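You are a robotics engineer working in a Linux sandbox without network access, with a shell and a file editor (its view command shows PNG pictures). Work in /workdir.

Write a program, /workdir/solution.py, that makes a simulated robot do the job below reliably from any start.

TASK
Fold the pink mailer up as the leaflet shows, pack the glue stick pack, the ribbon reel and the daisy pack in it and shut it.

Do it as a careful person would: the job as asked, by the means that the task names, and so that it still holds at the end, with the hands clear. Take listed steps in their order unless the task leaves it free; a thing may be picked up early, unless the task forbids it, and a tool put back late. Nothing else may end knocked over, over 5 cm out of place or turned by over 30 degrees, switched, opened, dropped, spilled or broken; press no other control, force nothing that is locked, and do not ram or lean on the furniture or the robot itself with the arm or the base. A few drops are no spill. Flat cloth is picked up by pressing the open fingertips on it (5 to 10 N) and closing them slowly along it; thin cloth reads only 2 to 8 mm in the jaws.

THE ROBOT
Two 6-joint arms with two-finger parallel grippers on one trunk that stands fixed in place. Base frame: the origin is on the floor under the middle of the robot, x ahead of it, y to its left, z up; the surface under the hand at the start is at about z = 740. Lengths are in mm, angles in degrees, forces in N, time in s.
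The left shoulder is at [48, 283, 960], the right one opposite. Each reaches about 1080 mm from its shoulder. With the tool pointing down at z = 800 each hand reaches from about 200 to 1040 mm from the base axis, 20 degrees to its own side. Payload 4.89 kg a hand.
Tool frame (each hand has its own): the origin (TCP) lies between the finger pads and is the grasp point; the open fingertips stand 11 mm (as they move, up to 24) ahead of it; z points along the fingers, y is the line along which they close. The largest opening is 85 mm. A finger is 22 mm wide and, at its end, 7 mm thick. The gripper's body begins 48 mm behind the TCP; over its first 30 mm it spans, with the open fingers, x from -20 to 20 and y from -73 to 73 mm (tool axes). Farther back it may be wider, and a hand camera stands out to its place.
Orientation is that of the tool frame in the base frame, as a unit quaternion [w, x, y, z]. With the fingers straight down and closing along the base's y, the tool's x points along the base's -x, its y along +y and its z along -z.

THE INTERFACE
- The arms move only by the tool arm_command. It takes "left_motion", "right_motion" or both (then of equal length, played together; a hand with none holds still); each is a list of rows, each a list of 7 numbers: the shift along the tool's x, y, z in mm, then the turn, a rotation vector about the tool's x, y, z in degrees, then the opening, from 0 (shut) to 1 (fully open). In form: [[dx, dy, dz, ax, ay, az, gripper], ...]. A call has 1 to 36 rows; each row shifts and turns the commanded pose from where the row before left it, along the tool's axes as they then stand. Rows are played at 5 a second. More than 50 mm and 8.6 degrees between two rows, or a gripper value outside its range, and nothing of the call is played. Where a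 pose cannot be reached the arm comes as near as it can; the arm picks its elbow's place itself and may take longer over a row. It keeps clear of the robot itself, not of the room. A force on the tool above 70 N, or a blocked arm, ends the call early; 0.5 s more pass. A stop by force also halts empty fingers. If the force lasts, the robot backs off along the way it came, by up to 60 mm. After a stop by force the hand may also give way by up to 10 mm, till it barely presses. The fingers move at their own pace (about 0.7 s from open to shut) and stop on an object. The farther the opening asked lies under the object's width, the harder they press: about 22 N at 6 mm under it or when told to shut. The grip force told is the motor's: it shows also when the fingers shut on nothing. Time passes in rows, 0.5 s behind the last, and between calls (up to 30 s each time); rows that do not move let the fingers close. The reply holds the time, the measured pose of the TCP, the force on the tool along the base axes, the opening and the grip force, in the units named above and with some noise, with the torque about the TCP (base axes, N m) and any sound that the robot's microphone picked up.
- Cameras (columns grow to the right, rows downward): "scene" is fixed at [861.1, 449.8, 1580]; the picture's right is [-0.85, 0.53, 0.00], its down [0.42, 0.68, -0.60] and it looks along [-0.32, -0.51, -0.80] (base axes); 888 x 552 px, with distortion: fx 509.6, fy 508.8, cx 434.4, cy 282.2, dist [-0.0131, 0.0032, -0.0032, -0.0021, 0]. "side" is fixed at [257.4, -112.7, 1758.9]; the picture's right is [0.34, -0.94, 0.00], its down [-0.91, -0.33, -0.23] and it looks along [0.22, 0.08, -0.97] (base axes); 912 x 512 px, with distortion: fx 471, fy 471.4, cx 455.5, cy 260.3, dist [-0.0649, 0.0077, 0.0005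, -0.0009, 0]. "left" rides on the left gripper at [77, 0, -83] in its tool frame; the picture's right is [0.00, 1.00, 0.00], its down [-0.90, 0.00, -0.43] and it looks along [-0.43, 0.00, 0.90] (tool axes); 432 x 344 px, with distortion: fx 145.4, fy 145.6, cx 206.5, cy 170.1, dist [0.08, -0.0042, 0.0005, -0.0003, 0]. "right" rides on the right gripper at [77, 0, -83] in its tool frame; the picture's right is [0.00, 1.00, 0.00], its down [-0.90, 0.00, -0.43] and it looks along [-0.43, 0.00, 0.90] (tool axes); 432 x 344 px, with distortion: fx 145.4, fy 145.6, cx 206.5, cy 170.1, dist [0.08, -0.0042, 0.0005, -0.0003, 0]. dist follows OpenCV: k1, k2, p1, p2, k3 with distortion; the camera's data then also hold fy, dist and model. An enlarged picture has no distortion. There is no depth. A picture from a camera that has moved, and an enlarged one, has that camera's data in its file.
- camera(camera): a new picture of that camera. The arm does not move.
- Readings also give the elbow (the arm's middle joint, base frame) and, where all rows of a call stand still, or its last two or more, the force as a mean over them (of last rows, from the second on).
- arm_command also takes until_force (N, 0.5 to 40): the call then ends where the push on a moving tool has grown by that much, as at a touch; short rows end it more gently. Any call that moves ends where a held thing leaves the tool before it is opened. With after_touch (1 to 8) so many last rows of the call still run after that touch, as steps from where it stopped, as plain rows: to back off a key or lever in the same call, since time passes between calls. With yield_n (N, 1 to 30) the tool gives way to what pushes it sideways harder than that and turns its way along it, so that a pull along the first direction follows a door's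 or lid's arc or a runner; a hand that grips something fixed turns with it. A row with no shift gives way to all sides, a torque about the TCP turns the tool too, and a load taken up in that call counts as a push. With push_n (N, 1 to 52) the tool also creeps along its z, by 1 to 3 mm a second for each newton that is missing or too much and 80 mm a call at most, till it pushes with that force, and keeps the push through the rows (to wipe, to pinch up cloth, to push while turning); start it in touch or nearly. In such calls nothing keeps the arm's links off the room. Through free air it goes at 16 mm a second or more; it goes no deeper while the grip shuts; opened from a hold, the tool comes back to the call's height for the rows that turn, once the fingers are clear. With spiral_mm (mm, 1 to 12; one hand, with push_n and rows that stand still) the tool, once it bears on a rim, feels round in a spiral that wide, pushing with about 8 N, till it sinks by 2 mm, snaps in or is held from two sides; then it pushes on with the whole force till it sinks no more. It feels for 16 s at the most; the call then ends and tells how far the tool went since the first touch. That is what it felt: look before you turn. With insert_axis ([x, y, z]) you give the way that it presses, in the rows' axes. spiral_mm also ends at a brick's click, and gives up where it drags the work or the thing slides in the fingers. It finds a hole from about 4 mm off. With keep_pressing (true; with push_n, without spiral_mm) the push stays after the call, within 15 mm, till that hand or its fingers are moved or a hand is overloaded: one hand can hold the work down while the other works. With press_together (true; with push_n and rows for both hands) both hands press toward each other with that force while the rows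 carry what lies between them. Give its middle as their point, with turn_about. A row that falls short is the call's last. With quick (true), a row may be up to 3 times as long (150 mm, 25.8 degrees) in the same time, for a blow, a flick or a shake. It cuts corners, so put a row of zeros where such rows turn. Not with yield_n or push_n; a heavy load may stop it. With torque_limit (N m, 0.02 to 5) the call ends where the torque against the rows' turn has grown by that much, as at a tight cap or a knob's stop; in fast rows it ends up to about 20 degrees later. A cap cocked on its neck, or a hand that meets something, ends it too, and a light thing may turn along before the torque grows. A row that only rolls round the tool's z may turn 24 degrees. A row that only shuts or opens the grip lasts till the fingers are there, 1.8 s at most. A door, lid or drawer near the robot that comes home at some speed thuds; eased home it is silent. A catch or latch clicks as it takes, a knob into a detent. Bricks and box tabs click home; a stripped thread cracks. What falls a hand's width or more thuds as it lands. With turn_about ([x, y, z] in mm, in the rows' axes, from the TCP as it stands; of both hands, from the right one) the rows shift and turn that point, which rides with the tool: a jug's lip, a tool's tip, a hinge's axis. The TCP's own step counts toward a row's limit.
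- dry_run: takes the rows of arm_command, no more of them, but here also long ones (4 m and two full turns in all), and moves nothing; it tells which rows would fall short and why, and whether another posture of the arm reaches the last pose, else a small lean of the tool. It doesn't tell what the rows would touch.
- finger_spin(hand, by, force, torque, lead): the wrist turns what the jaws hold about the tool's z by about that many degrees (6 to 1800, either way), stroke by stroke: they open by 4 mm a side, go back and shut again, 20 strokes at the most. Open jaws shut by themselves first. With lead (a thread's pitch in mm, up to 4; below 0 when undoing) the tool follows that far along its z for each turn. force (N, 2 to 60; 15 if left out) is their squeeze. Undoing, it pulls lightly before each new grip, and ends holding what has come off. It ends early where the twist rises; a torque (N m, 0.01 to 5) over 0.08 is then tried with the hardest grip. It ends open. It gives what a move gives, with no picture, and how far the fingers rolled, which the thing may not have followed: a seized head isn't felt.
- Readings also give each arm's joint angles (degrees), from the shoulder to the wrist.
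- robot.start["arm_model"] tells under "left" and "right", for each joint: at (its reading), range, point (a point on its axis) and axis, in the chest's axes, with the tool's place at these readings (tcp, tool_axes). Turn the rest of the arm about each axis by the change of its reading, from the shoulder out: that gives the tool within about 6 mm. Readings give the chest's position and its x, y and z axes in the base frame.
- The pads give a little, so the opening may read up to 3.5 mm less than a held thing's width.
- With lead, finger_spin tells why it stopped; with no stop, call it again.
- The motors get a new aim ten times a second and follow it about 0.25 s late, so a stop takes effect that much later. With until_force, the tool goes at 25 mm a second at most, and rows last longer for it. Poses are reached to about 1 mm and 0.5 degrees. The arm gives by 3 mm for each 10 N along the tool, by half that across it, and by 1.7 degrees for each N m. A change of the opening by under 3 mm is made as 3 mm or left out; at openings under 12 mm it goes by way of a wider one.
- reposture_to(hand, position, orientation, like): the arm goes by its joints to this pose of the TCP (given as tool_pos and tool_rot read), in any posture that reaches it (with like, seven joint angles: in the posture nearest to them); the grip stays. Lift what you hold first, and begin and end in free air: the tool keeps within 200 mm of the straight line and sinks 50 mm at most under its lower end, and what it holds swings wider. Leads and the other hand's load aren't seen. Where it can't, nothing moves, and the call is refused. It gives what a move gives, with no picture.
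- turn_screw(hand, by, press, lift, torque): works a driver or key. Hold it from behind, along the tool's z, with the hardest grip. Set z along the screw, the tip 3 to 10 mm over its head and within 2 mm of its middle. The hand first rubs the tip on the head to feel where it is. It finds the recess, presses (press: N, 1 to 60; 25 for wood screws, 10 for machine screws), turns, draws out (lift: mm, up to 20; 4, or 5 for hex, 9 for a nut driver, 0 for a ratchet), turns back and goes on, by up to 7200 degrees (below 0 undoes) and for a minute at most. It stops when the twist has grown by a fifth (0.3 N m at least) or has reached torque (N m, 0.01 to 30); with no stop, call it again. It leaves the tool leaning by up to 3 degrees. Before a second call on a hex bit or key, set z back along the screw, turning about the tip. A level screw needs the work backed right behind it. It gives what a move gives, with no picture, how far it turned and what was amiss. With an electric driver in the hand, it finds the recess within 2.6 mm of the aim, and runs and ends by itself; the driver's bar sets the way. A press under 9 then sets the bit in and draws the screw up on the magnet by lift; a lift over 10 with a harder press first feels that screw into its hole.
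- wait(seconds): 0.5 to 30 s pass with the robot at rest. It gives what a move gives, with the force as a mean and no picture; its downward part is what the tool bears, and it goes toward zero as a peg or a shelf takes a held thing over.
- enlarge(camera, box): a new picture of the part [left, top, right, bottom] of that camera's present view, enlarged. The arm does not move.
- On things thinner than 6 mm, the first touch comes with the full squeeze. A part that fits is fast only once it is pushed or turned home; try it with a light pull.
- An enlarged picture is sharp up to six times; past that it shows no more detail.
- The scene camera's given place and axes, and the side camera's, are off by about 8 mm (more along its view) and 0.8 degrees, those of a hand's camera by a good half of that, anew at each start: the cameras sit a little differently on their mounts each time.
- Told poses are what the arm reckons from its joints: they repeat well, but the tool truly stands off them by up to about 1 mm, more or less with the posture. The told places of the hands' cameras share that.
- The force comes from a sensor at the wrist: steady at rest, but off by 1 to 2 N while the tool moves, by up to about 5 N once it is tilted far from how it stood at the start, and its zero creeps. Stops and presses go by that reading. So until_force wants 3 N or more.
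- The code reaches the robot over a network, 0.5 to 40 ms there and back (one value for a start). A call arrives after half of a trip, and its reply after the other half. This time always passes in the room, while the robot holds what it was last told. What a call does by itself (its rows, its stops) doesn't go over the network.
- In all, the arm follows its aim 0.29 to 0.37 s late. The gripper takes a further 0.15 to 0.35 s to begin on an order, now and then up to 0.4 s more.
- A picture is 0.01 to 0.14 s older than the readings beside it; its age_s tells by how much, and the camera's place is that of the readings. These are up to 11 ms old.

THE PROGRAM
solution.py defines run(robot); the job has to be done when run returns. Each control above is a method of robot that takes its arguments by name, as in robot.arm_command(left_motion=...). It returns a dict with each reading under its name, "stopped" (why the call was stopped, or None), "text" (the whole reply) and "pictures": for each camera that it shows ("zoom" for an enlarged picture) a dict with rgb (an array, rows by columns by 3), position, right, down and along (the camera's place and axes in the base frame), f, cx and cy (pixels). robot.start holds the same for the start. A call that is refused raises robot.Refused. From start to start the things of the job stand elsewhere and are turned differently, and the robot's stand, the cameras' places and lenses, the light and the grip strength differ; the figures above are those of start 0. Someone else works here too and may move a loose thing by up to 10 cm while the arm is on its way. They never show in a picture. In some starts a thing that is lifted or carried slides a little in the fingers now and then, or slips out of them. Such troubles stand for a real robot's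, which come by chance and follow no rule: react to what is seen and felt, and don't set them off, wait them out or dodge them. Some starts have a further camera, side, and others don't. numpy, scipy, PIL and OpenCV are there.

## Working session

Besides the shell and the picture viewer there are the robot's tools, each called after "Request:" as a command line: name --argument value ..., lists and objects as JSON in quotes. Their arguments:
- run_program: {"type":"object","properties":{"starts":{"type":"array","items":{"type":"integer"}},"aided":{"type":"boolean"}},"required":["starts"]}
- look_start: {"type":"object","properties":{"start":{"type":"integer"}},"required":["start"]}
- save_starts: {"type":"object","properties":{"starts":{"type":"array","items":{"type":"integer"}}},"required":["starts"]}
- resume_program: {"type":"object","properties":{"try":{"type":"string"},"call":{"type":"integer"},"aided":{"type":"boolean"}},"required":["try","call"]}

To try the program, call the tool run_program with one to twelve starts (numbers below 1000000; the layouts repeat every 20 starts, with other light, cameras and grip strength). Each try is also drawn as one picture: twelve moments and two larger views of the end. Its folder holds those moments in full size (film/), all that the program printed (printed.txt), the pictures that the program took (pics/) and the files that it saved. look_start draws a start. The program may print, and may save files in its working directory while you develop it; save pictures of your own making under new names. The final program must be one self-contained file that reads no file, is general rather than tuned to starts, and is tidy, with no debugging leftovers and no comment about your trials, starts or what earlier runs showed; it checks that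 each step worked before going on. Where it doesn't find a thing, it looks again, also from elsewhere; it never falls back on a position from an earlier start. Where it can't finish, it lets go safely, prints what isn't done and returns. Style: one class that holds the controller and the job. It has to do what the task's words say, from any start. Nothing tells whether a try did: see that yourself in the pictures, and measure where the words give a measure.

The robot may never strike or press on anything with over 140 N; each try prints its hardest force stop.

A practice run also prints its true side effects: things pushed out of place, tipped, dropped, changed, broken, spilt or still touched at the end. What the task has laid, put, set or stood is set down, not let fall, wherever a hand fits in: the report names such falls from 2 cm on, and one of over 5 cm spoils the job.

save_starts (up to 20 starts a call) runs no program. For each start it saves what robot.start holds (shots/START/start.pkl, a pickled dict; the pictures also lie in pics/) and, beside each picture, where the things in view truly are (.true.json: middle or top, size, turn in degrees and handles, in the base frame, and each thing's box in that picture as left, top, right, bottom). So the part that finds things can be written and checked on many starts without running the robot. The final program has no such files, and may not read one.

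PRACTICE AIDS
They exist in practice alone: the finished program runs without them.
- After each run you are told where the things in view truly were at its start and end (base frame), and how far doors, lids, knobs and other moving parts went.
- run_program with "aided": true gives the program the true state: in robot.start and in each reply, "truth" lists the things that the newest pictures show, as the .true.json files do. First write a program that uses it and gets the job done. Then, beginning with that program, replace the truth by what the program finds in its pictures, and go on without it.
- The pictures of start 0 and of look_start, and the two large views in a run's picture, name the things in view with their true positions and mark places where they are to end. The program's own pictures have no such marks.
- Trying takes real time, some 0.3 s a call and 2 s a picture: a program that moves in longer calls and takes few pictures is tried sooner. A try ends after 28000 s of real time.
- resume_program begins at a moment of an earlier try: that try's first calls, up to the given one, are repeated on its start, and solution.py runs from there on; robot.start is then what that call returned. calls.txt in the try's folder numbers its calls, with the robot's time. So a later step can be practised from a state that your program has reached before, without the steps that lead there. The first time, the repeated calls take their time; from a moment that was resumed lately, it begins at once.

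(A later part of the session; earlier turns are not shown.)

```bash
cd /workdir && cat src/e_job.py
```

```text
    def look_around(self, shift=0):
        """Views from two stations over the mailer, with the hands turned differently."""
        x = np.clip(place(self.pose, 60 * Y)[0], 540, 740) + shift
        height = 1060 if self.angles.get("back") else 1000
        self.travel({hand: (np.array([x, 130 * side, height]), frame(-Z, side * Y), 1.0)
                     for hand, side in SIDE.items()})
        views = self.look()
        self.travel({hand: (np.array([x - 50, 170 * side, 1080]), frame(-Z, -X), 1.0)
                     for hand, side in SIDE.items()})
        return views + self.look()

    def survey(self):
        """Finds the flat blank, and by it how the cameras sit; then the table's free top and the goods."""
        views = [self.view(name, picture) for name, picture in self.robot.start["pictures"].items()]
        self.pose = search_mailer(views, self.pose, {}, 300, 180)
        for shift in (0, 50, -40):
            views = self.look_around(shift)
            pose = search_mailer(views, self.pose, {}, *((300, 180) if shift else (120, 30)))
            pose, _ = fit_mailer(views, pose, {}, cameras=list(self.errors))
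            confirmed, share = agreement(views, pose, {})
            if confirmed > 400 and share > 0.85:
                self.pose, self.errors = pose, {view["name"]: view["error"] for view in views}
                self.near, self.far, self.free = table_top(views, pose)
                for name in GOODS:
                    self.find(name, views)
                return
        raise RuntimeError("the flat mailer was not found")

    def locate(self, *creases, views=None):
        """Finds the mailer anew, with the angles of some creases.  Gives how far it has moved."""
        views = views or self.look()
        for span in (0, 130):
            pose = search_mailer(views, self.pose, self.angles, span, 30) if span else self.pose
            searched = dict(self.angles)
            for name in creases:
                searched[name] = search_angle(views, pose, searched, name)
            fits = [fit_mailer(views, pose, angles, creases) for angles in (self.angles, searched)[:1 + bool(creases)]]
            (pose, angles), (confirmed, share) = max(((fit, agreement(views, *fit)) for fit in fits),
                                                     key=lambda rated: rated[1][0] * rated[1][1] ** 3)
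            if confirmed > 60 and share > 0.8:
                corners = [[-95, -56, 0], [95, -56, 0], [95, 56, 0], [-95, 56, 0]]
                moved = np.linalg.norm(place(pose, corners) - place(self.pose, corners), axis=1).max()
                self.pose, self.angles = pose, angles
                return moved
        raise RuntimeError("the mailer does not look as it should")

    def spotted(self, name, views):
        """Whether one of the goods is seen lying flat on the table.  Notes its pose."""
        for view in views[::-1]:
            quality, pose = spot(view, name, (self.near + 280, 0), (320, 620), 3)
            if quality > GOOD_MATCH and not self.near_box(pose, 0):
                self.goods[name] = pose
                return True
        return False

    def find(self, name, views=()):
        """Looks for one of the goods on the whole table, from further places if need be."""
        self.goods.pop(name, None)
        if not (self.spotted(name, views) or any(self.spotted(name, self.look_around(x)) for x in (0, 80, -40))):
            raise RuntimeError(f"the {name} was not found")

    def sight(self, hand, name):
        """Looks at one of the goods from above.  Tells whether it lies where it was thought to."""
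        before = self.goods[name]
        quality, pose = spot(self.view(hand), name, before[:2], 130, 1.5)
        if quality < GOOD_MATCH:
            self.move({hand: self.shifted(hand, 150 * Z)})
            self.find(name, self.look())
            return False
        self.goods[name] = pose
        return np.linalg.norm(pose[:2] - before[:2]) < 4 and abs((pose[2] - before[2] + 45) % 90 - 45) < 5

    # ------------------------------------------------------------ the goods

    def grip_on(self, name, height=0):
        """The hand and the waypoint for one of the goods, with the fingers clear of the others."""
        x, y, yaw = self.goods[name]
        width = GOODS[name][1]
        hand = "left" if y > 0 else "right"
        tilt = np.clip((stretch(hand, (x, y)) - UPRIGHT_REACH) / 3, 0, 25)
        inward = unit([*(FIRST_JOINT * [1, SIDE[hand]] - (x, y)), 0])
        others = [rim_on_table(other, pose) for other, pose in self.goods.items() if other != name]

        def merit(camera):
            fingers = (x, y) + np.outer([-1, 1], np.cross(Z, camera)[:2]) * (width / 2 + 15)
            room = min([np.linalg.norm(points[:, None] - fingers, axis=2).min() for points in others] + [25])
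            return room + 4 * camera @ inward

        period = {"ribbon reel": 15, "daisy pack": 90}.get(name, 180)
        camera = max((rot(Z, yaw + turn) @ X for turn in range(0, 360, period)), key=merit)
        axes = lean(camera * np.sign(camera @ inward), tilt, camera)
        tip = np.array([x, y, TABLE + height + GRIP_HEIGHT + 11 * sin(tilt)])
        return hand, (tip - axes[:, 2] * finger_reach(width / STROKE), axes, (width + 22) / STROKE)

    def holds(self, hand, name):
        return abs(self.width(hand) - GOODS[name][1] + 1) < 5

    def expect_load(self):
        """Checks that what is carried is still in the fingers.  Gives the hand and its name."""
        hand, name, _ = self.carried
        if not self.holds(hand, name):
            raise RuntimeError(f"the {name} slipped from the fingers")
        return hand, name

    def near_box(self, point, margin):
        """Whether a point of the table lies within a margin of the box, once that stands."""
        x, y, _ = self.local([*point[:2], TABLE])
        return "back" in self.angles and abs(x) < 101 + margin and abs(y) < 58 + margin

    def pick(self, name):
        """Takes one of the goods off the table, following it if it has been moved.  Gives the hand."""
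        hand, height = None, 130
        for _ in range(9):
            if self.near_box(self.goods[name], 85):
                raise RuntimeError(f"the {name} lies too near the box")
            wanted, (position, axes, _) = self.grip_on(name, height)
            if wanted != hand:
                self.stand_by()
                hand = wanted
            self.travel({hand: (position, axes, 1.0)})
            steady = self.sight(hand, name)
            if steady and height < 130:
                grip = self.grip_on(name)[1]
                self.move({hand: self.grip_on(name, 22)[1]}, 20)
                self.move({hand: grip}, 10, until_force=10)
                if np.linalg.norm(self.measured(hand)[0] - grip[0]) < 4:
                    self.move({hand: (*grip[:2], (GOODS[name][1] - 10) / STROKE)}, hold=4)
                    if self.holds(hand, name):
                        self.carried, self.packer = (hand, name, grip), hand
                        self.move({hand: self.shifted(hand, 30 * Z)}, 15)
                        return hand
                self.move({hand: self.shifted(hand, opening=1.0)}, hold=2)
                self.move({hand: self.shifted(hand, 70 * Z)})
            height = 130 if self.measured(hand)[0][2] > TABLE + 200 else 65
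        raise RuntimeError(f"the {name} could not be gripped")

    def set_down(self, position, axes):
        """Lowers what is carried until it rests, a little under a TCP position at the latest, and lets go."""
        hand, name = self.expect_load()
        closed = self.aim[hand][2]
        self.move({hand: (position + 18 * Z, axes, closed)}, 20)
        self.move({hand: (position - 2 * Z, axes, closed)}, 5, until_force=4)
        if self.measured(hand)[0][2] > position[2] + 12:
            raise RuntimeError(f"something is in the way of the {name}")
        self.move({hand: self.shifted(hand, opening=(GOODS[name][1] + 5) / STROKE)}, hold=3)
        self.carried = None
        self.move({hand: self.shifted(hand, 90 * Z)}, 20)

    def handy(self, name, places, taken):
        """Which places leave one of the goods within easy reach and clear of some points."""
        gaps = cKDTree(taken).query(places)[0] - np.hypot(*GOODS[name][:2]) / 2
        reach = np.minimum(stretch("left", places), stretch("right", places))
        return (gaps > 12) & (abs(places[..., 1]) > 230) & (reach < UPRIGHT_REACH)

    def put_aside(self, name, taken):
        """Moves one of the goods to the nearest free place where it is handy."""
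        hand = self.pick(name)
        here, (position, axes, _) = self.goods[name], self.carried[2]
        fit = np.all([self.handy(name, self.free + 18 * np.array(way), taken) for way in AROUND], 0)
        fit &= (self.free[:, 1] * SIDE[hand] > 0) & (abs(self.free[:, 1]) < 500)
        for other, pose in self.goods.items():
            if other != name:
                fit &= np.linalg.norm(self.free - pose[:2], axis=1) > 60 + (GOODS[name][0] + GOODS[other][0]) / 2
        if not fit.any():
            raise RuntimeError(f"there is no room for the {name}")
        there = min(self.free[fit], key=lambda point: np.linalg.norm(point - here[:2]))
        position = position + [*(there - here[:2]), 0]
        self.move({hand: (position + 30 * Z, axes, self.aim[hand][2])}, 30)
        self.set_down(position, axes)
        self.goods[name] = np.r_[there, here[2]]

    def slide_box(self, aside=0):
        """Slides the finished box by a side wall to its place, or some mm left of it, unless it stands there."""
        target = self.work_poses()[1] + aside * Y
        if np.linalg.norm((target - self.pose)[:2]) > 35 or abs(wrap(target[2] - self.pose[2])) > 12:
            hand = "left" if aside + self.pose[1] > 0 else "right"
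            self.stand_by()
            self.hold_wall(hand, 44)
            self.pose = target
            self.move({hand: self.at_wall(hand, 44)}, 20, 5, 1)
            self.move({hand: self.at_wall(hand, 44, 0.3)}, hold=3)
            self.move({hand: self.at_wall(hand, 110, 0.3)})
            self.stand_by()
            self.locate("lid")

    def sweep(self, *places):
        """Brushes through places (x, z) on the packer's side, to lay flat what stands or leans there."""
        hand, side = self.packer, -SIDE[self.packer]
        path = [self.at([side * x, -8, z], frame(-Z, side * X)) for x, z in ((places[0][0], 130), *places)]
        self.travel({hand: path[0]})
        self.move({hand: path[1:]}, 10, until_force=8)
        self.move({hand: self.shifted(hand, 90 * Z)})
        self.stand_by()
        self.locate("lid")

    def peek(self, name):
        """Looks into the box: whether one of the goods is in it, and whether it sticks out over a wall."""
        self.travel({self.packer: self.at([0, 10, 190], frame(-Z, -Y))})
        shown = colour_in_box(self.view(self.packer), self.pose, name)
        inside = abs(shown[:, 0]) < 92
        seen = 4 * inside.sum() > AREA_IN_BOX[name]
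        if seen and name == "ribbon reel":
            self.reel = shown.mean(0)
        return seen, 4 * np.sum(~inside) > 400

    def retrieve(self, name):
        """Finds a thing that has slipped, laying it flat if it stands or leans.  Tells if it is in the box."""
        for tries, shift in enumerate((0, 0, 80, -40)):
            seen, propped = self.peek(name)
            if not (seen and propped) and self.spotted(name, self.look_around(shift)):
                return False
            if seen and not propped:
                return True
            self.stand_by()
            if seen or tries % 2:
                self.sweep((155, 71), (70, 71), (70, 44), (25, 44))
            else:
                self.slide_box(-110 * SIDE[self.packer])
                self.sweep((145, 42), (290, 42))
        raise RuntimeError(f"the {name} was not found")

    def place_in_box(self, name):
        """Where a thing's underside is to lie: the long pack's on the floor, the reel's on that pack, and the
        daisies' beside the reel, or on it if it has come to lie in the middle."""
        if name == "glue stick pack":
            return 0, 0, 12
        if name == "ribbon reel":
            return -35, 0, 19
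        x, y = self.reel
        return (x, y, 37) if abs(x) < 26 else (-np.sign(x) * np.clip(68 - abs(x), 33, 38), 0, 19)

    def lay_in(self, name):
        """Carries one of the goods low over the table to the box, lifts it over the wall and sets it down."""
        self.stand_by()
        self.locate("lid")
        if self.near_box(self.goods[name], 90):
            self.slide_box(-110 * np.sign(self.goods[name][1]))
        box = place(self.pose, mailer_rims(self.angles)[0])[:, :2]
        if not self.handy(name, self.goods[name][:2], box):
            self.put_aside(name, box)
        self.slide_box()
        hand = self.pick(name)
        if self.aim[hand][1][2, 2] > -cos(4):
            self.set_down(*self.carried[2][:2])
            return self.lay_in(name)
        side, closed = -SIDE[hand], self.aim[hand][2]
        axes = frame(-Z, side * X if GOODS[name][0] > STROKE else -Y)

        def over(x, y, bottom):
            return (*self.at([x, y, bottom + GRIP_HEIGHT], axes, GOODS[name][1] / STROKE)[:2], closed)

        x, y, z = self.place_in_box(name)
        self.travel({hand: over(side * 220, -8, 30)})
        self.expect_load()
        self.move({hand: [over(side * 180, -8, 82), over(x, -8, 82), over(x, y, z + 31)]}, 49)
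        self.set_down(*over(x, y, z)[:2])
        del self.goods[name]
        self.move({hand: over(x, -20, 150)})

    def pack(self, name):
        """Brings one of the goods into the box and sees that it is there."""
        if name in self.goods or not self.retrieve(name):
            self.lay_in(name)
            if self.peek(name) != (True, False):
                raise RuntimeError(f"the {name} does not lie in the box")
        self.slide_box()

    # ------------------------------------------------------------ making room

    def work_poses(self):
        """Where the mailer is to lie for its back wall (sideways) and for the rest (lid away)."""
        side = SIDE[self.holder]
        return (np.array([np.clip(600, self.near + 110, self.far - 270), 90 * side, 90 + 90 * side]),
                np.array([np.clip(600, self.near + 100, self.far - 190), 0, -90]))

    def route(self, target):
        """Poses that lead to a target; the turn comes last where it would sweep the far side's things."""
        outline = mailer_rims(self.angles)[0]
        poses = poses_between(self.pose, target)
        if max(place(pose, outline)[:, 0].max() for pose in poses) > self.far - 15:
            shift = place(target, 60 * Y) - place(self.pose, 60 * Y)
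            poses = poses_between(self.pose, self.pose + shift) + poses_between(self.pose + shift, target)
        return poses

    def make_room(self):
        """Shares out the hands' parts, and clears the goods from the ways of the blank and the hands."""
< truncated lines 288-552 >
...8, 0))]}, 12, 6, 1)
        self.pinch_roll(hand)
        self.seat_wall(hand)

    def pinch_roll(self, hand):
        """Bends the inner layer of a rolled wall down and pinches the wall low.

        The inner fingertip follows that layer's arc: it would stick and buckle if it slid down a flat slope.
        """
        at = partial(self.beside_wall, hand)
        for _ in range(3):
            for z, opening in ((44, 0.42), (38, 0.35), (33, 0.28), (31, 0.22)):
                self.move({hand: at(103, z, 0, opening)}, 12, hold=2)
            self.move({hand: at(103, 14, 0, 0.36)}, 9, hold=2)
            self.move({hand: self.at_wall(hand, 15)}, hold=3)
            self.move({hand: self.at_wall(hand, 21)}, hold=2)
            if self.pinches(hand, 6, 10.5):
                return
            for z, opening in ((36, 0.6), (48, 0.6), (48, 0.5)):
                self.move({hand: at(103, z, 0, opening)}, 15, hold=3)
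        raise RuntimeError(f"the {hand} wall is not between the fingers")

    def seat_wall(self, hand):
        """Works the pinched wall's two tabs into their slots and presses it down till both have clicked."""
        for height, hold in ((2, 3), (13, 1)):
            self.move({hand: self.at_wall(hand, height)}, hold=hold)
        if self.clicks < 2:
            self.move({hand: self.at_wall(hand, 14, 0.3)}, hold=3)
            self.move({hand: self.at_wall(hand, 80, 0.3)})
            self.press_tops([hand])
        if self.clicks < 2:
            raise RuntimeError(f"the {hand} wall's tabs did not click home")
        self.angles.update({f"{hand} {part}": 90 for part in ("outer", "top", "inner")})

    def press_tops(self, hands):
        """Presses side walls down with the shut fingers, from above their inner layers."""
        def over(*heights):
            return {hand: [self.at([-SIDE[hand] * 92, -5, z], frame(-Z, -Y)) for z in heights] for hand in hands}

        self.move(over(85), hold=3)
        self.move(over(70, 66, 63, 60, 57), 10, hold=3)
        self.move(over(110), hold=1)

    def hold_wall(self, hand, height=14):
        """Pinches a finished side wall, unless it is held already."""
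        if not self.pinches(hand, 6, 10.5):
            self.travel({hand: [self.at_wall(hand, 150, 0.4), self.at_wall(hand, 95, 0.4)]})
            self.move({hand: self.at_wall(hand, height, 0.4)}, 25)
            self.move({hand: self.at_wall(hand, height)}, hold=4)
            if not self.pinches(hand, 6, 10.5):
                raise RuntimeError(f"the {hand} wall is not between the fingers")

    def first_side(self):
        """Turns the lid away from the robot and folds the helper's side, lifting by the front wall."""
        self.carry(self.work_poses()[1], "back")
        self.fold_side(self.helper, [self.at_front(90 - 55 * t, 70 * t * t) for t in np.linspace(0, 1, 7)])

    def second_side(self):
        """Folds the holder's side, lifting by the finished wall."""
        if self.pinches(self.holder):
            self.release_front(90)
            self.move({self.holder: self.at_front(90, 0, 0, 150)}, hold=1)
            self.angles["front"] = 90
        self.hold_wall(self.helper)
        self.fold_side(self.holder, [self.at_wall(self.helper, tilt=tilt) for tilt in range(0, 13, 2)])

    def flatten_tops(self):
        """Lets both side walls go and presses their tops level."""
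        held = [hand for hand in SIDE if self.pinches(hand, 6, 10.5)]
        if held:
            self.move({hand: self.at_wall(hand, 14, 0.3) for hand in held}, hold=3)
            self.move({hand: self.at_wall(hand, 80, 0.3) for hand in held})
        self.travel({hand: self.at_wall(hand, 90) for hand in SIDE})
        self.locate()
        self.press_tops(SIDE)

    # ------------------------------------------------------------ the lid

    def at_flap(self, lid, flap, opening=0.0, reach=20):
        """The helper's waypoint on the tuck flap at these angles of lid and flap."""
        side, along = -SIDE[self.helper], along_lid(lid + flap)
        return self.at(LID_HINGE + 35 * side * X + LID_LENGTH * along_lid(lid) + reach * along,
                       frame(-along, side * X), opening)

    def crease_flap(self):
        """Folds the tuck flap over and leaves the lid leaning back, out of the goods' way."""
        holder, helper = self.holder, self.helper
        self.locate("lid")
        lid, flap = self.angles["lid"], min(self.angles.get("flap", 0), FLAP_AT_REST)
        self.hold_wall(holder, 25)
        above = self.at_flap(lid, flap, 0.6, 85)
        self.travel({helper: [self.at([-SIDE[helper] * 190, -20, 290], frame(-Z, -SIDE[helper] * X), 0.6), above]})
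        self.move({helper: self.at_flap(lid, flap, 0.6)}, 25)
        self.move({helper: self.at_flap(lid, flap)}, hold=4)
        self.expect_card(helper, "tuck flap")
        folding = [(-10, 10), (-20, 20), (-30, 30), (-40, 45), (-50, 65), (-55, 85), (-55, 100), (-55, 112)]
        self.move({helper: [self.at_flap(*angles) for angles in folding if angles[1] > flap]}, 20, hold=2)
        self.expect_card(helper, "tuck flap")
        self.move({helper: [self.at_flap(*angles) for angles in ((-45, 95), (-35, 75), (-24, 55))]}, 20, hold=1)
        self.angles.update(lid=-24, flap=FLAP_AT_REST)
        self.move({helper: self.at_flap(-24, 55, 0.4)}, hold=3)
        self.move({helper: self.at_flap(-24, 55, 0.4, 90), holder: self.at_wall(holder, 25, 0.3)}, hold=2)
        self.move({holder: self.at_wall(holder, 95, 0.3)})
        self.stand_by()
        self.locate("lid")
        if self.angles["lid"] > -12:
            raise RuntimeError("the lid does not stay open")

    def at_wing(self, hand, lid, wing, opening=0.0, back=0):
        """The waypoint on the hand's lid wing at these angles of lid and wing."""
        side, along = -SIDE[hand], along_lid(lid)
        across = side * X * cos(wing) + along_lid(lid + 90) * sin(wing)
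        body = along * cos(24) + across * sin(24)
        return self.at(LID_HINGE + 87 * side * X + 67 * along + 37 * across + back * body,
                       frame(-body, across), opening)

    def astride(self, lid, flap, on_lid, on_flap, back=0):
        """The holder's waypoint with one fingertip on the lid and one on the flap, some mm from their crease."""
        crease = LID_HINGE + LID_LENGTH * along_lid(lid)
        a = crease - on_lid * along_lid(lid) + 1.5 * along_lid(lid - 90)
        b = crease + on_flap * along_lid(lid + flap) + 1.5 * along_lid(lid + flap - 90)
        down = np.cross(X, unit(b - a))
        down *= -np.sign(down[2])
        return self.at((a + b) / 2 - back * down, frame(down, -SIDE[self.holder] * X),
                       min(1, np.linalg.norm(b - a) / STROKE))

    def leave_wing(self, hand):
        outward = -Y - SIDE[hand] * X
        self.move({hand: self.at_wing(hand, 44, 90, 0.17)}, hold=3)
        self.move({hand: self.at_wing(hand, 44, 90, 0.17, 55)}, 20)
        self.travel({hand: self.at([-SIDE[hand] * 170, -90, 170], lean(outward, 35, outward), 0.17)})

    def tuck_wings(self):
        """Folds both wings in and leans the lid forward till their lower parts are between the walls."""
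        def both(*states):
            return {hand: [self.at_wing(hand, *state) for state in states] for hand in SIDE}

        lid = self.angles["lid"]
        wing = np.mean([self.angles.get(f"{hand} wing", 0) for hand in SIDE])
        self.travel(both((lid, wing, 0.6, 80)))
        self.move(both((lid, wing, 0.6)), 25)
        self.move(both((lid, wing)), hold=4)
        for hand in SIDE:
            self.expect_card(hand, f"{hand} wing")
        self.move(both(*np.linspace((lid, wing), (-5, 96), 9)[1:]), hold=1)
        self.angles.update({"left wing": 48, "right wing": 48})
        self.move(both((2, 96), (10, 96), (18, 96), (26, 96), (35, 94), (44, 91)), hold=1)
        for hand in SIDE:
            self.expect_card(hand, f"{hand} wing")

    def tuck_flap(self):
        """Takes lid and flap between the fingers and bends the flap in behind the front wall."""
        hand, side = self.holder, -SIDE[self.holder]
        lid, flap = 44, FLAP_AT_REST - 5
        self.leave_wing(hand)
        self.travel({hand: [self.at([side * 150, 0, 230], frame(-Z, side * X), 0.9),
                            self.astride(lid, flap, 55, 30, 60), self.astride(lid, flap, 55, 30, 15)]})
        self.move({hand: self.astride(lid + 0.5, flap + 2, 55, 30)}, 6, hold=1)
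        self.leave_wing(self.helper)
        self.stand_by(self.helper)
        bending = [(52, 58, 55, 32), (52, 82, 60, 32), (52, 110, 62, 32), (52, 125, 62, 32), (54, 137, 60, 32)]
        lowering = [(61, 137, 60, 32), (69, 132, 60, 30)]
        easing = [(72, 100, 60, 28), (73, 80, 58, 26), (78, 45, 55, 20), (81, 35, 52, 20)]
        for stage in (bending, lowering, easing):
            self.move({hand: [self.astride(*state) for state in stage]}, 8, 4, 3)
        self.move({hand: self.shifted(hand, back=50)}, hold=2)
        self.angles.update({"lid": 75, "flap": 90, "left wing": 90, "right wing": 90})

    def tucked(self):
        """Whether the flap was last seen behind the front wall."""
        return self.angles["lid"] > 62 and self.angles["flap"] > 70

    def reopen_lid(self):
        """Swings a half-shut lid back with a finger under its flap, while the other hand holds a corner down."""
        holder, helper, side = self.holder, self.helper, -SIDE[self.helper]
        first, slanted = min(80, self.angles["lid"] + 12), lean(side * X, 45, -Y)

        def under(lid, back=0):
            edge = LID_HINGE + LID_LENGTH * along_lid(lid) + 57 * along_lid(lid + 52)
            return self.at(edge + (back - 20) * along_lid(60) + 11 * along_lid(150), lean(-Y, 60, Y))

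        self.travel({helper: self.at([side * 135, -58, 115], slanted)})
        self.move({helper: self.at([side * 90, -58, 75], slanted)}, 20, hold=1)
        self.press(helper, 15, keep_pressing=True)
        self.travel({holder: [under(first - 20, 110), under(first, 70)]})
        self.move({holder: [under(lid) for lid in np.linspace(first, -42, 12)]}, 20, hold=5)
        self.move({holder: [under(-20), under(-5, 40)]}, 20)
        self.move({helper: self.shifted(helper, back=70)})
        self.stand_by()
        self.angles.update({"lid": -20, "flap": FLAP_AT_REST, "left wing": 55, "right wing": 55})
        self.locate("lid", "left wing", "right wing")
        if self.angles["lid"] > 36:
            raise RuntimeError("the lid did not open again")

    def shut(self):
        """Tucks wings and flap in, unless they are in already, and presses the lid home."""
        hand = self.holder
        axes = frame(-Z, -SIDE[hand] * X)
        self.stand_by()
        self.locate("lid")
        if not self.tucked():
            if self.angles["lid"] > 36:
                self.reopen_lid()
            self.tuck_wings()
            self.tuck_flap()
        self.travel({hand: self.at([0, -35, 140], axes)})
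        self.locate("lid", "flap")
        if not self.tucked():
            raise RuntimeError("the tuck flap did not go in")
        self.move({hand: self.at([0, -35, 58], axes)}, 8, until_force=12)
        reached = self.tip(hand)[2]
        self.wait(5)
        self.move({hand: self.at([0, -35, 140], axes)}, 15)
        self.stand_by()
        self.wait(5)
        self.angles["lid"] = 90
        self.locate("lid")
        if reached > 70 or self.angles["lid"] < 82:
            raise RuntimeError("the lid does not stay shut")

    # ------------------------------------------------------------ the job

    def put_back(self):
        """Returns what is carried to where it was taken from.  Its place counts as unknown from now on."""
        if self.carried:
            hand, name, (position, axes, _) = self.carried
            del self.goods[name]
            try:
                if self.holds(hand, name):
                    over = position + 90 * Z, axes, self.aim[hand][2]
                    self.travel({hand: [self.shifted(hand, (over[0] - self.aim[hand][0]) * Z), over]})
                    self.set_down(position, axes)
            finally:
                self.carried = None

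    def let_go(self):
        """Opens and draws back one hand after the other, so that the idle one steadies the mailer meanwhile."""
        for hand in (self.busy, OTHER[self.busy]):
            position, axes, _ = self.aim[hand]
            if position[2] < 990:
                opening = 1.0 if abs(axes[2, 1]) < 0.3 else min(1.0, (self.width(hand) + 22) / STROKE)
                self.move({hand: self.shifted(hand, opening=opening)}, hold=4)
                self.move({hand: self.shifted(hand, back=80)}, 15)

    def withdraw(self):
        """Frees both hands and takes them away, as far as that can be done."""
        for step in (self.put_back, self.let_go, self.stand_by):
            try:
                step()
            except self.troubles as trouble:
                print(f"Trouble while withdrawing: {trouble}")

    def attempt(self, step, *creases):
        """Does a step.  After a failure it withdraws, sees how these creases stand, and begins it anew.

        A thing that slips from the fingers uses up less patience than another failure.
        """
        patience = 12
        while patience > 0:
            try:
                if patience < 12:
                    self.locate(*creases, views=self.look_around())
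                    self.stand_by()
                return step()
            except self.troubles as trouble:
                print(f"Trouble: {trouble}")
                patience -= 1 if self.carried else 4
                self.withdraw()
        raise RuntimeError("too many attempts failed")

    def run(self):
        """Does the steps in their order, and tells which are left if one cannot be done."""
        def tried(step, *creases):
            return partial(self.attempt, step, *creases)

        steps = [
            ("finding the things", self.survey),
            ("the front wall", tried(self.raise_front, "front")),
            ("the back wall", tried(self.raise_back, "back", "front")),
            ("the first side wall", lambda: self.attempt(self.first_side, f"{self.helper} outer", "back", "front")),
            ("the second side wall", lambda: self.attempt(self.second_side, f"{self.holder} outer")),
            ("the walls' tops", tried(self.flatten_tops)),
            ("the tuck flap", tried(self.crease_flap, "lid", "flap")),
            *[(f"packing the {name}", tried(partial(self.pack, name), "lid")) for name in GOODS],
            ("shutting the lid", tried(self.shut, "lid", "flap", "left wing", "right wing"))]
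        for index, (_, step) in enumerate(steps):
            try:
                step()
            except self.troubles as trouble:
                print(f"Stopped: {trouble}. Not done: {', '.join(what for what, _ in steps[index:])}.")
                return
        print("The mailer is folded, packed and shut.")
```

```bash
cd /workdir && sed -n 286,556p src/e_job.py
```

```text
    def make_room(self):
        """Shares out the hands' parts, and clears the goods from the ways of the blank and the hands."""
        self.holder = "right" if abs(wrap(self.pose[2])) < 90 else "left"
        self.helper = OTHER[self.holder]
        for name in GOODS.keys() - self.goods.keys():
            self.find(name)
        sideways, away = self.work_poses()
        outline = mailer_rims({})[0]
        low = outline[outline[:, 1] < 120]
        taken = np.vstack([place(pose, outline) for pose in [self.pose] + self.route(sideways)]
                          + [place(pose, low) for pose in poses_between(sideways, away)]
                          + [place(self.pose, [[x, -145, 0] for x in (-40, 0, 40)]),
                             place(away, [[x, y, 0] for x in range(-390, 391, 20) for y in (-35, 25)])])[:, :2]
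        for name in sorted(GOODS, key=lambda name: -abs(self.goods[name][1])):
            if not self.handy(name, self.goods[name][:2], taken):
                self.put_aside(name, taken)

    def stand_by(self, *hands):
        """Takes these hands, or both, up and to their own sides."""
        hands = [hand for hand in hands or SIDE if np.linalg.norm(self.aim[hand][0] - self.parked(hand)[0]) > 5]
        if hands:
            self.travel({hand: [self.shifted(hand, max(0, 900 - self.aim[hand][0][2]) * Z), self.parked(hand)]
                         for hand in hands})

    # ------------------------------------------------------------ the front wall

    def at_front(self, angle, rise=0, opening=0.0, reach=30.5):
        """The holder's waypoint on the front wall, when that stands at an angle."""
        side, swing = -SIDE[self.holder], rot(X, 90 - angle)
        return self.at([self.front_grip * side, -56.5, 1.5 + rise] + swing @ Z * reach,
                       swing @ lean(side * X, 15, -side * X), opening)

    def pinches(self, hand, least=1.5, most=5.5):
        """Whether the fingers are shut on something this thick: one layer of card, unless told otherwise."""
        return self.aim[hand][2] == 0 and least < self.width(hand) < most

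    def expect_card(self, hand, what):
        if not self.pinches(hand):
            raise RuntimeError(f"the {what} is not between the fingers")

    def hold_blank(self):
        """Presses the helper's open fingers on the base, following the blank if it has been moved."""
        axes = lean(Y, 28, Y)
        for _ in range(4):
            self.make_room()
            self.stand_by(self.holder)
            self.travel({self.helper: [self.at([0, 32, 150], axes, 1), self.at([0, 32, 50], axes, 1)]})
            if self.locate("front") < 12:
                self.move({self.helper: self.at([0, 32, 8], axes, 1)}, 20, hold=1)
                for force in (15, 40):
                    self.press(self.helper, force, (0, -0.3, -1), keep_pressing=True)
                if self.locate("front") < 12:
                    return
            self.move({self.helper: self.shifted(self.helper, 100 * Z)})
        raise RuntimeError("the blank does not lie still")

    def raise_front(self):
        """Levers the front wall up by its edge, pushes it upright from behind and pinches it."""
        self.hold_blank()
        hand, side = self.holder, -SIDE[self.holder]
        axes, edge, hinge, table = lean(Y, 1, -Y), -11 * X, -56.5, 0

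        def at(y, z):
            return self.at([28 * side, y, z], axes, 0, edge)

        def arc(angle, radius, drop=0):
            return at(hinge - radius * cos(angle), table + radius * sin(angle) - drop)

        self.travel({hand: [at(-126, 110), at(-126, 70)]})
        if self.angles["front"] < 12:
            self.move({hand: at(-125, 2)}, 20, hold=1)
            self.press(hand, 3, rows=4)
            self.move({hand: (self.measured(hand)[0] + 0.6 * Z, self.measured(hand)[1], 0)})
            for _ in range(4):
                self.press(hand, 17, Y, rows=6)
                if self.force(hand) @ rot(Z, self.pose[2]) @ Y < -12:
                    break
            _, y, table = self.tip(hand, edge)
            if abs(y + 119.4) > 7:
                raise RuntimeError("the front wall's edge was not felt")
            hinge = y + 62.9
            self.move({hand: [arc(angle, 58.4) for angle in (3, 7, 11, *range(15, 51, 5))]}, hold=1)
        self.move({hand: [at(-123, 44), at(-123, 9)]}, 15)
        self.move({hand: [arc(angle, 62.9, 15) for angle in range(22, 55, 8)] + [at(-78, 40), at(-60, 42)]},
                  10, hold=1)
        self.angles["front"] = 35
        grip = lean(side * X, 15, -side * X)
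        if stretch(hand, place(self.pose, [130 * side, -85, 0])) > UPRIGHT_REACH + 20:
            grip = lean(side * X, -5, -side * X)
        self.travel({hand: [at(-105, 42), at(-110, 75), self.at([65 * side, -85, 75], grip, 0.8)]})
        self.move({hand: [self.at([55 * side, y, 31], grip, opening)
                          for y, opening in ((-85, 0.8), (-70, 0.6), (-56, 0.45))]}, 15)
        self.move({hand: [self.at([55 * side, y, 32], grip, opening)
                          for y, opening in ((-53.5, 0.3), (-53.5, 0.2), (-55.5, 0.1), (-56.5, 0))]}, hold=4)
        self.expect_card(hand, "front wall")
        self.angles["front"] = 90
        self.move({self.helper: self.at([0, 65, 75], lean(Y, 28, Y), 1)})
        self.travel({self.helper: self.parked(self.helper)})

    def hold_front(self):
        """Pinches the front wall, unless it is held already, and sets it upright."""
        hand = self.holder
        if not self.pinches(hand):
            angle = np.clip(self.angles["front"], 40, 90)
            self.travel({hand: [self.at_front(angle, 50, 0.45, 95), self.at_front(angle, 0, 0.45, 80)]})
            self.move({hand: self.at_front(angle, 0, 0.45)}, 20)
            self.move({hand: self.at_front(angle)}, hold=4)
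            self.expect_card(hand, "front wall")
            self.move({hand: [self.at_front(a) for a in np.linspace(angle, 90, 6)[1:]]}, hold=1)
            self.angles["front"] = 90

    def release_front(self, angle, opening=0.3):
        self.move({self.holder: self.at_front(angle, 0, opening)}, hold=2)
        self.move({self.holder: self.at_front(angle, 0, opening, 90)})
        self.angles["front"] = 50

    def check_front_grip(self, *creases):
        """Takes a new grip on the front wall if the mailer has shifted in the fingers."""
        for _ in range(3):
            self.expect_card(self.holder, "front wall")
            self.locate(*creases)
            self.front_grip = np.clip(abs(self.tip(self.holder)[0]), 47, 63)
            position, axes, _ = self.at_front(90)
            if steps_between(self.measured(self.holder), (position, axes), 4, 3) == 1:
                return
            self.move({self.holder: self.shifted(self.holder, opening=0.3)}, hold=2)
            self.move({self.holder: self.shifted(self.holder, back=60)}, hold=2)
            self.angles["front"] = 50
            self.locate("front", *creases)
            self.hold_front()
        raise RuntimeError("the front wall does not sit square in the fingers")

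    def carry(self, target, *creases):
        """Slides the mailer over the table to a pose, by its front wall."""
        self.hold_front()
        for _ in range(2):
            position, axes, _ = self.aim[self.holder]
            path = [(place(pose, self.local(position)), rot(Z, pose[2] - self.pose[2]) @ axes, 0.0)
                    for pose in self.route(target)]
            self.pose = target
            self.move({self.holder: path}, hold=2)
            self.check_front_grip(*creases)
            if np.linalg.norm((self.pose - target)[:2]) < 15:
                return

    # ------------------------------------------------------------ the back wall

    def under_lid(self, angle, radius, tilt):
        """The helper's waypoint with its fingertips' edge at polar coordinates about the back crease."""
        return self.at([0, 56.5 + radius * cos(angle), radius * sin(angle)], lean(Y, tilt, Y), 0, -11 * X)

    def on_back(self, angle, radius, tilt):
        """The helper's waypoint on the outside of the back wall, when that stands at an angle."""
        axes, normal = lean(Y, tilt, Y), along_lid(angle - 180)
        return self.at(against([0, 56.5, 1.5] + radius * along_lid(angle - 90) + 1.5 * normal, normal, axes), axes)

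    def raise_back(self):
        """Lifts the blank to get a finger under the lid, then holds the base down and swings the lid up."""
        holder, helper = self.holder, self.helper
        self.carry(self.work_poses()[0], "back")
        self.travel({helper: [self.under_lid(22.7, 286, 60), self.under_lid(9.7, 267, 60)]})
        if self.angles["back"] < 30:
            self.move({holder: [self.at_front(90 - 58 * t, 90 * t) for t in np.linspace(0, 1, 8)[1:]]}, hold=2)
            self.expect_card(holder, "front wall")
            self.move({helper: self.under_lid(12.7, 204.5, 60)})
            self.move({holder: [self.at_front(32 + 8 * t, 90 - 90 * t) for t in (0.25, 0.5, 0.75, 1)]}, 25)
            self.release_front(40)
            axes = lean(-Y, 20, -Y)
            self.travel({holder: [self.at([0, -50, 110], axes, 1), self.at([0, -15, 50], axes, 1)]})
            self.move({holder: self.at([0, -12, 8], axes, 1)}, 15)
            self.press(holder, 30, (0, 0.2, -1), keep_pressing=True)
            swing = [20, 32, 44, 56, 68, 80, 92, 92, 78, 64, 50, 36]
            self.move({helper: [self.under_lid(a, 202, np.interp(a, [56, 80], [60, 55])) for a in swing]}, 25, 6, 1)
            self.angles["back"] = 42
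            self.move({holder: self.at([0, -35, 100], axes, 1)}, hold=1)
            self.locate("front", "back")
            if self.angles["back"] < 25:
                raise RuntimeError("the back wall did not come up")
            self.hold_front()
        else:
            self.move({helper: self.under_lid(25, 202, 60)})
        self.move({helper: [self.under_lid(*p) for p in ((50, 200, 60), (62, 195, 60), (74, 160, 58), (84, 110, 54))]
                   + [self.on_back(95, 55, 48)]}, 20, hold=1)
        self.crease_back()

    def crease_back(self):
        """Folds the back wall far over and holds it there, so that it springs back no farther than upright."""
        holder, helper = self.holder, self.helper
        self.move({holder: [self.at_front(angle) for angle in (78, 66, 54, 42, 32)],
                   helper: [self.on_back(angle, 52, tilt)
                            for angle, tilt in ((99, 48), (104, 47), (112, 45), (124, 40), (138, 35))]}, 15, hold=1)
        for angle in (150, 158, 165):
            self.move({helper: self.on_back(angle, 50, 24)}, hold=3)
        self.wait(20)
        self.move({helper: [self.on_back(*p) for p in ((135, 52, 35), (120, 52, 42), (100, 52, 48), (70, 55, 55))]
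                   + [self.under_lid(39, 95, 55)]}, 20)
        self.move({holder: [self.at_front(angle) for angle in (43, 55, 65, 75, 83, 90)],
                   helper: self.shifted(helper, back=60)})
        self.stand_by(helper)
        self.angles.update({"back": 89, "left back ear": -30, "right back ear": -30})
        self.check_front_grip("back")
        if self.angles["back"] < 82:
            raise RuntimeError("the back wall does not stay upright")

    # ------------------------------------------------------------ the ears and the side walls

    def on_ear(self, hand, end, angle, back=0, aside=0):
        """The waypoint that holds the back (end 1) or front (end -1) ear of the hand's side at an angle."""
        side = -SIDE[hand]
        along = np.array([side * cos(angle), -end * sin(angle), 0])
        normal = np.array([side * sin(angle), end * cos(angle), 0])
        if end > 0:
            bearing = np.interp(angle, [0, 60, 90, 160], [-35, -5, 12, 65])
            toward = np.array([side * cos(bearing), -sin(bearing), 0])
            axes = lean(toward, np.interp(angle, [70, 160], [40, 25]), toward)
            height = np.interp(angle, [0, 60, 100], [12, 16, 12])
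        else:
            axes, height = lean([side, np.interp(angle, [70, 160], [0, 0.5]), 0], 15, side * X), 27
        tip = against([95 * side, 56.5 * end, height] + 36 * along + 1.5 * normal, normal, axes, 9 - end)
        return self.at(tip + end * aside * Y - back * axes[:, 2], axes)

    def fold_ears(self, hand):
        """Sweeps both ears of a side far in, so that they spring back to about square."""
        for end, name, first, aside in ((1, "back", -45, 30), (-1, "front", 0, 22)):
            self.travel({hand: [self.on_ear(hand, end, first, back, 22) for back in (130, 70)]})
            self.move({hand: [self.on_ear(hand, end, first, 0, aside)]
                       + [self.on_ear(hand, end, angle) for angle in range(first, 166, 15)]}, 20, hold=10)
            self.move({hand: [self.on_ear(hand, end, angle) for angle in range(150, 70, -15)]
                       + [self.on_ear(hand, end, 75, 90)]}, 25)
            self.angles[f"{hand} {name} ear"] = 88

    def at_wall(self, hand, height=14, opening=0.0, tilt=0):
        """The waypoint astride the hand's side wall, with the box tipped about that wall's foot."""
        side = -SIDE[hand]
        swing, foot = rot(Y, side * tilt), side * 100 * X
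        return self.at(foot + swing @ ([side * 95, -5, height] - foot), swing @ frame(-Z, -Y), opening)

    def beside_wall(self, hand, x, z, tilt, opening=0.0, finger=-1):
        """The waypoint with the inner (1) or outer (-1) fingertip at a place on the hand's side of the mailer."""
        side = -SIDE[hand]
        return self.at([side * x, -5, z], lean(side * X, tilt, -Y), opening,
                       finger * side * (STROKE * opening / 2 + 3) * Y)

    def fold_side(self, hand, lifting):
        """Gets a finger under a side flap while the other hand lifts the mailer along a path,
        raises the flap and rolls it over the ears."""
        at, other = partial(self.beside_wall, hand), OTHER[hand]

        def around(angle, radius, opening=0.0):
            return at(98 + radius * cos(angle), radius * sin(angle), 60, opening, 1)

        if self.angles.get(f"{hand} outer", 0) < 25:
            self.clicks = 0
            self.fold_ears(hand)
            self.travel({hand: [at(250, 110, 60, 0, 1), at(255, 22, 60, 0, 1)]})
            self.move({other: lifting[1:]}, hold=1)
            if not self.pinches(other, most=11):
                raise RuntimeError("the mailer slipped from the fingers")
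            self.move({hand: at(212, 22, 60, 0, 1)})
            self.move({other: lifting[-2::-1]})
            self.move({hand: [around(20, 112), around(32, 108), around(45, 104), around(55, 102, 0.5),
                              at(135, 92, 60, 0.5, 1)]}, 12, 6, 1)
        else:
            self.travel({hand: [at(230, 110, 60, 0.5), at(175, 35, 60, 0.5)]})
        self.move({hand: [at(115, 48, 60, 0.5), at(103, 48, 60, 0.5)]}, 12, 6, 1)
        self.angles.update({f"{hand} outer": 50, f"{hand} top": 57, f"{hand} inner": 35})
        self.move({hand: [at(103, z, tilt, 0.5) for z, tilt in ((50, 40), (50, 20), (48, 0))]}, 12, 6, 1)
        self.pinch_roll(hand)
        self.seat_wall(hand)

    def pinch_roll(self, hand):
```

```bash
cd /workdir && cut -c1-200 runs/069_start507/calls.txt | sed -n 85,220p; ls runs/069_start507/pics | grep png | tr '\n' ' '
```

```text
85 151.3 s arm_command
86 152.9 s arm_command
87 154.8 s arm_command
88 158.7 s arm_command
89 161.6 s arm_command
90 163.3 s arm_command
91 164.7 s arm_command
92 166.2 s arm_command
93 186.7 s wait
94 189.4 s arm_command
95 192.9 s arm_command
96 197.0 s arm_command
97 197.0 s camera
98 197.1 s camera
99 197.2 s camera
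100 197.2 s camera
101 202.5 s arm_command
102 202.6 s camera
103 202.6 s camera
104 202.7 s camera
105 202.7 s camera
106 208.9 s arm_command
107 216.8 s arm_command
108 220.5 s arm_command
109 222.9 s arm_command
110 229.0 s arm_command
111 231.7 s arm_command
112 236.6 s arm_command
113 240.0 s arm_command
114 241.8 s arm_command
115 244.0 s arm_command
116 245.9 s arm_command
117 248.2 s arm_command
118 250.0 s arm_command
119 256.5 s arm_command
120 260.8 s arm_command
121 260.8 s camera
122 260.9 s camera
123 260.9 s camera
124 261.0 s camera
125 264.5 s arm_command
126 264.5 s camera
127 264.6 s camera
128 264.7 s camera
129 264.7 s camera
130 270.6 s arm_command
131 277.1 s arm_command
132 278.4 s arm_command
133 280.0 s arm_command
134 282.9 s arm_command
135 284.2 s arm_command
136 284.2 s camera
137 284.2 s camera
138 284.3 s camera
139 284.3 s camera
140 290.3 s arm_command
141 298.2 s arm_command
142 301.9 s arm_command
143 304.4 s arm_command
144 310.4 s arm_command
145 313.1 s arm_command
146 318.0 s arm_command
147 321.3 s arm_command
148 322.4 s arm_command
149 325.4 s arm_command
150 328.3 s arm_command
151 330.2 s arm_command
152 334.1 s arm_command
153 335.4 s arm_command
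154 337.1 s arm_command
155 338.0 s arm_command
156 339.2 s arm_command
157 340.5 s arm_command
158 342.2 s arm_command
159 343.7 s arm_command
160 344.9 s arm_command
161 346.4 s arm_command
162 347.5 s arm_command
163 348.7 s arm_command
164 349.8 s arm_command
165 351.1 s arm_command
166 359.0 s arm_command
167 360.6 s arm_command
168 368.5 s arm_command
169 372.2 s arm_command
170 374.7 s arm_command
171 380.8 s arm_command
172 383.4 s arm_command
173 388.3 s arm_command
174 390.4 s arm_command
175 391.5 s arm_command
176 393.4 s arm_command
177 396.2 s arm_command
178 398.3 s arm_command
179 401.6 s arm_command
180 402.9 s arm_command
181 404.1 s arm_command
182 405.4 s arm_command
183 406.7 s arm_command
184 408.3 s arm_command
185 409.8 s arm_command
186 411.1 s arm_command
187 412.5 s arm_command
188 413.6 s arm_command
189 415.5 s arm_command
190 416.6 s arm_command
191 417.8 s arm_command
192 417.9 s camera
193 417.9 s camera
194 418.0 s camera
195 418.0 s camera
196 421.8 s arm_command
197 423.6 s arm_command
198 426.3 s arm_command
199 428.2 s arm_command
200 431.5 s arm_command
201 435.8 s arm_command
202 435.8 s camera
203 435.9 s camera
204 435.9 s camera
205 435.9 s camera
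206 439.5 s arm_command
207 439.5 s camera
208 439.6 s camera
209 439.6 s camera
210 439.6 s camera
211 445.0 s arm_command
212 449.3 s arm_command
213 449.3 s camera
214 449.4 s camera
215 449.4 s camera
216 449.4 s camera
217 453.0 s arm_command
218 453.0 s camera
219 453.1 s camera
220 453.1 s camera
000_left.png 000_right.png 000_scene.png 000_side.png 003_scene.png 004_right.png 005_left.png 006_side.png 008_scene.png 009_right.png 010_left.png 011_side.png 015_right.png 017_right.png 032_left.png 035_left.png 049_scene.png 050_right.png 051_left.png 052_side.png 057_scene.png 058_right.png 059_left.png 060_side.png 080_scene.png 081_right.png 082_left.png 083_side.png 099_scene.png 100_right.png 101_left.png 102_side.png 120_scene.png 121_right.png 122_left.png 123_side.png 125_scene.png 126_right.png 127_left.png 128_side.png 148_scene.png 149_right.png 150_left.png 151_side.png 153_scene.png 154_right.png 155_left.png 156_side.png 164_scene.png 165_right.png 166_left.png 167_side.png 226_scene.png 227_right.png 228_left.png 229_side.png 236_scene.png 237_right.png 238_left.png 239_side.png 241_scene.png 242_right.png 243_left.png 244_side.png 247_scene.png 248_right.png 249_left.png 250_side.png 252_scene.png 253_right.png 254_left.png 255_side.png 
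```

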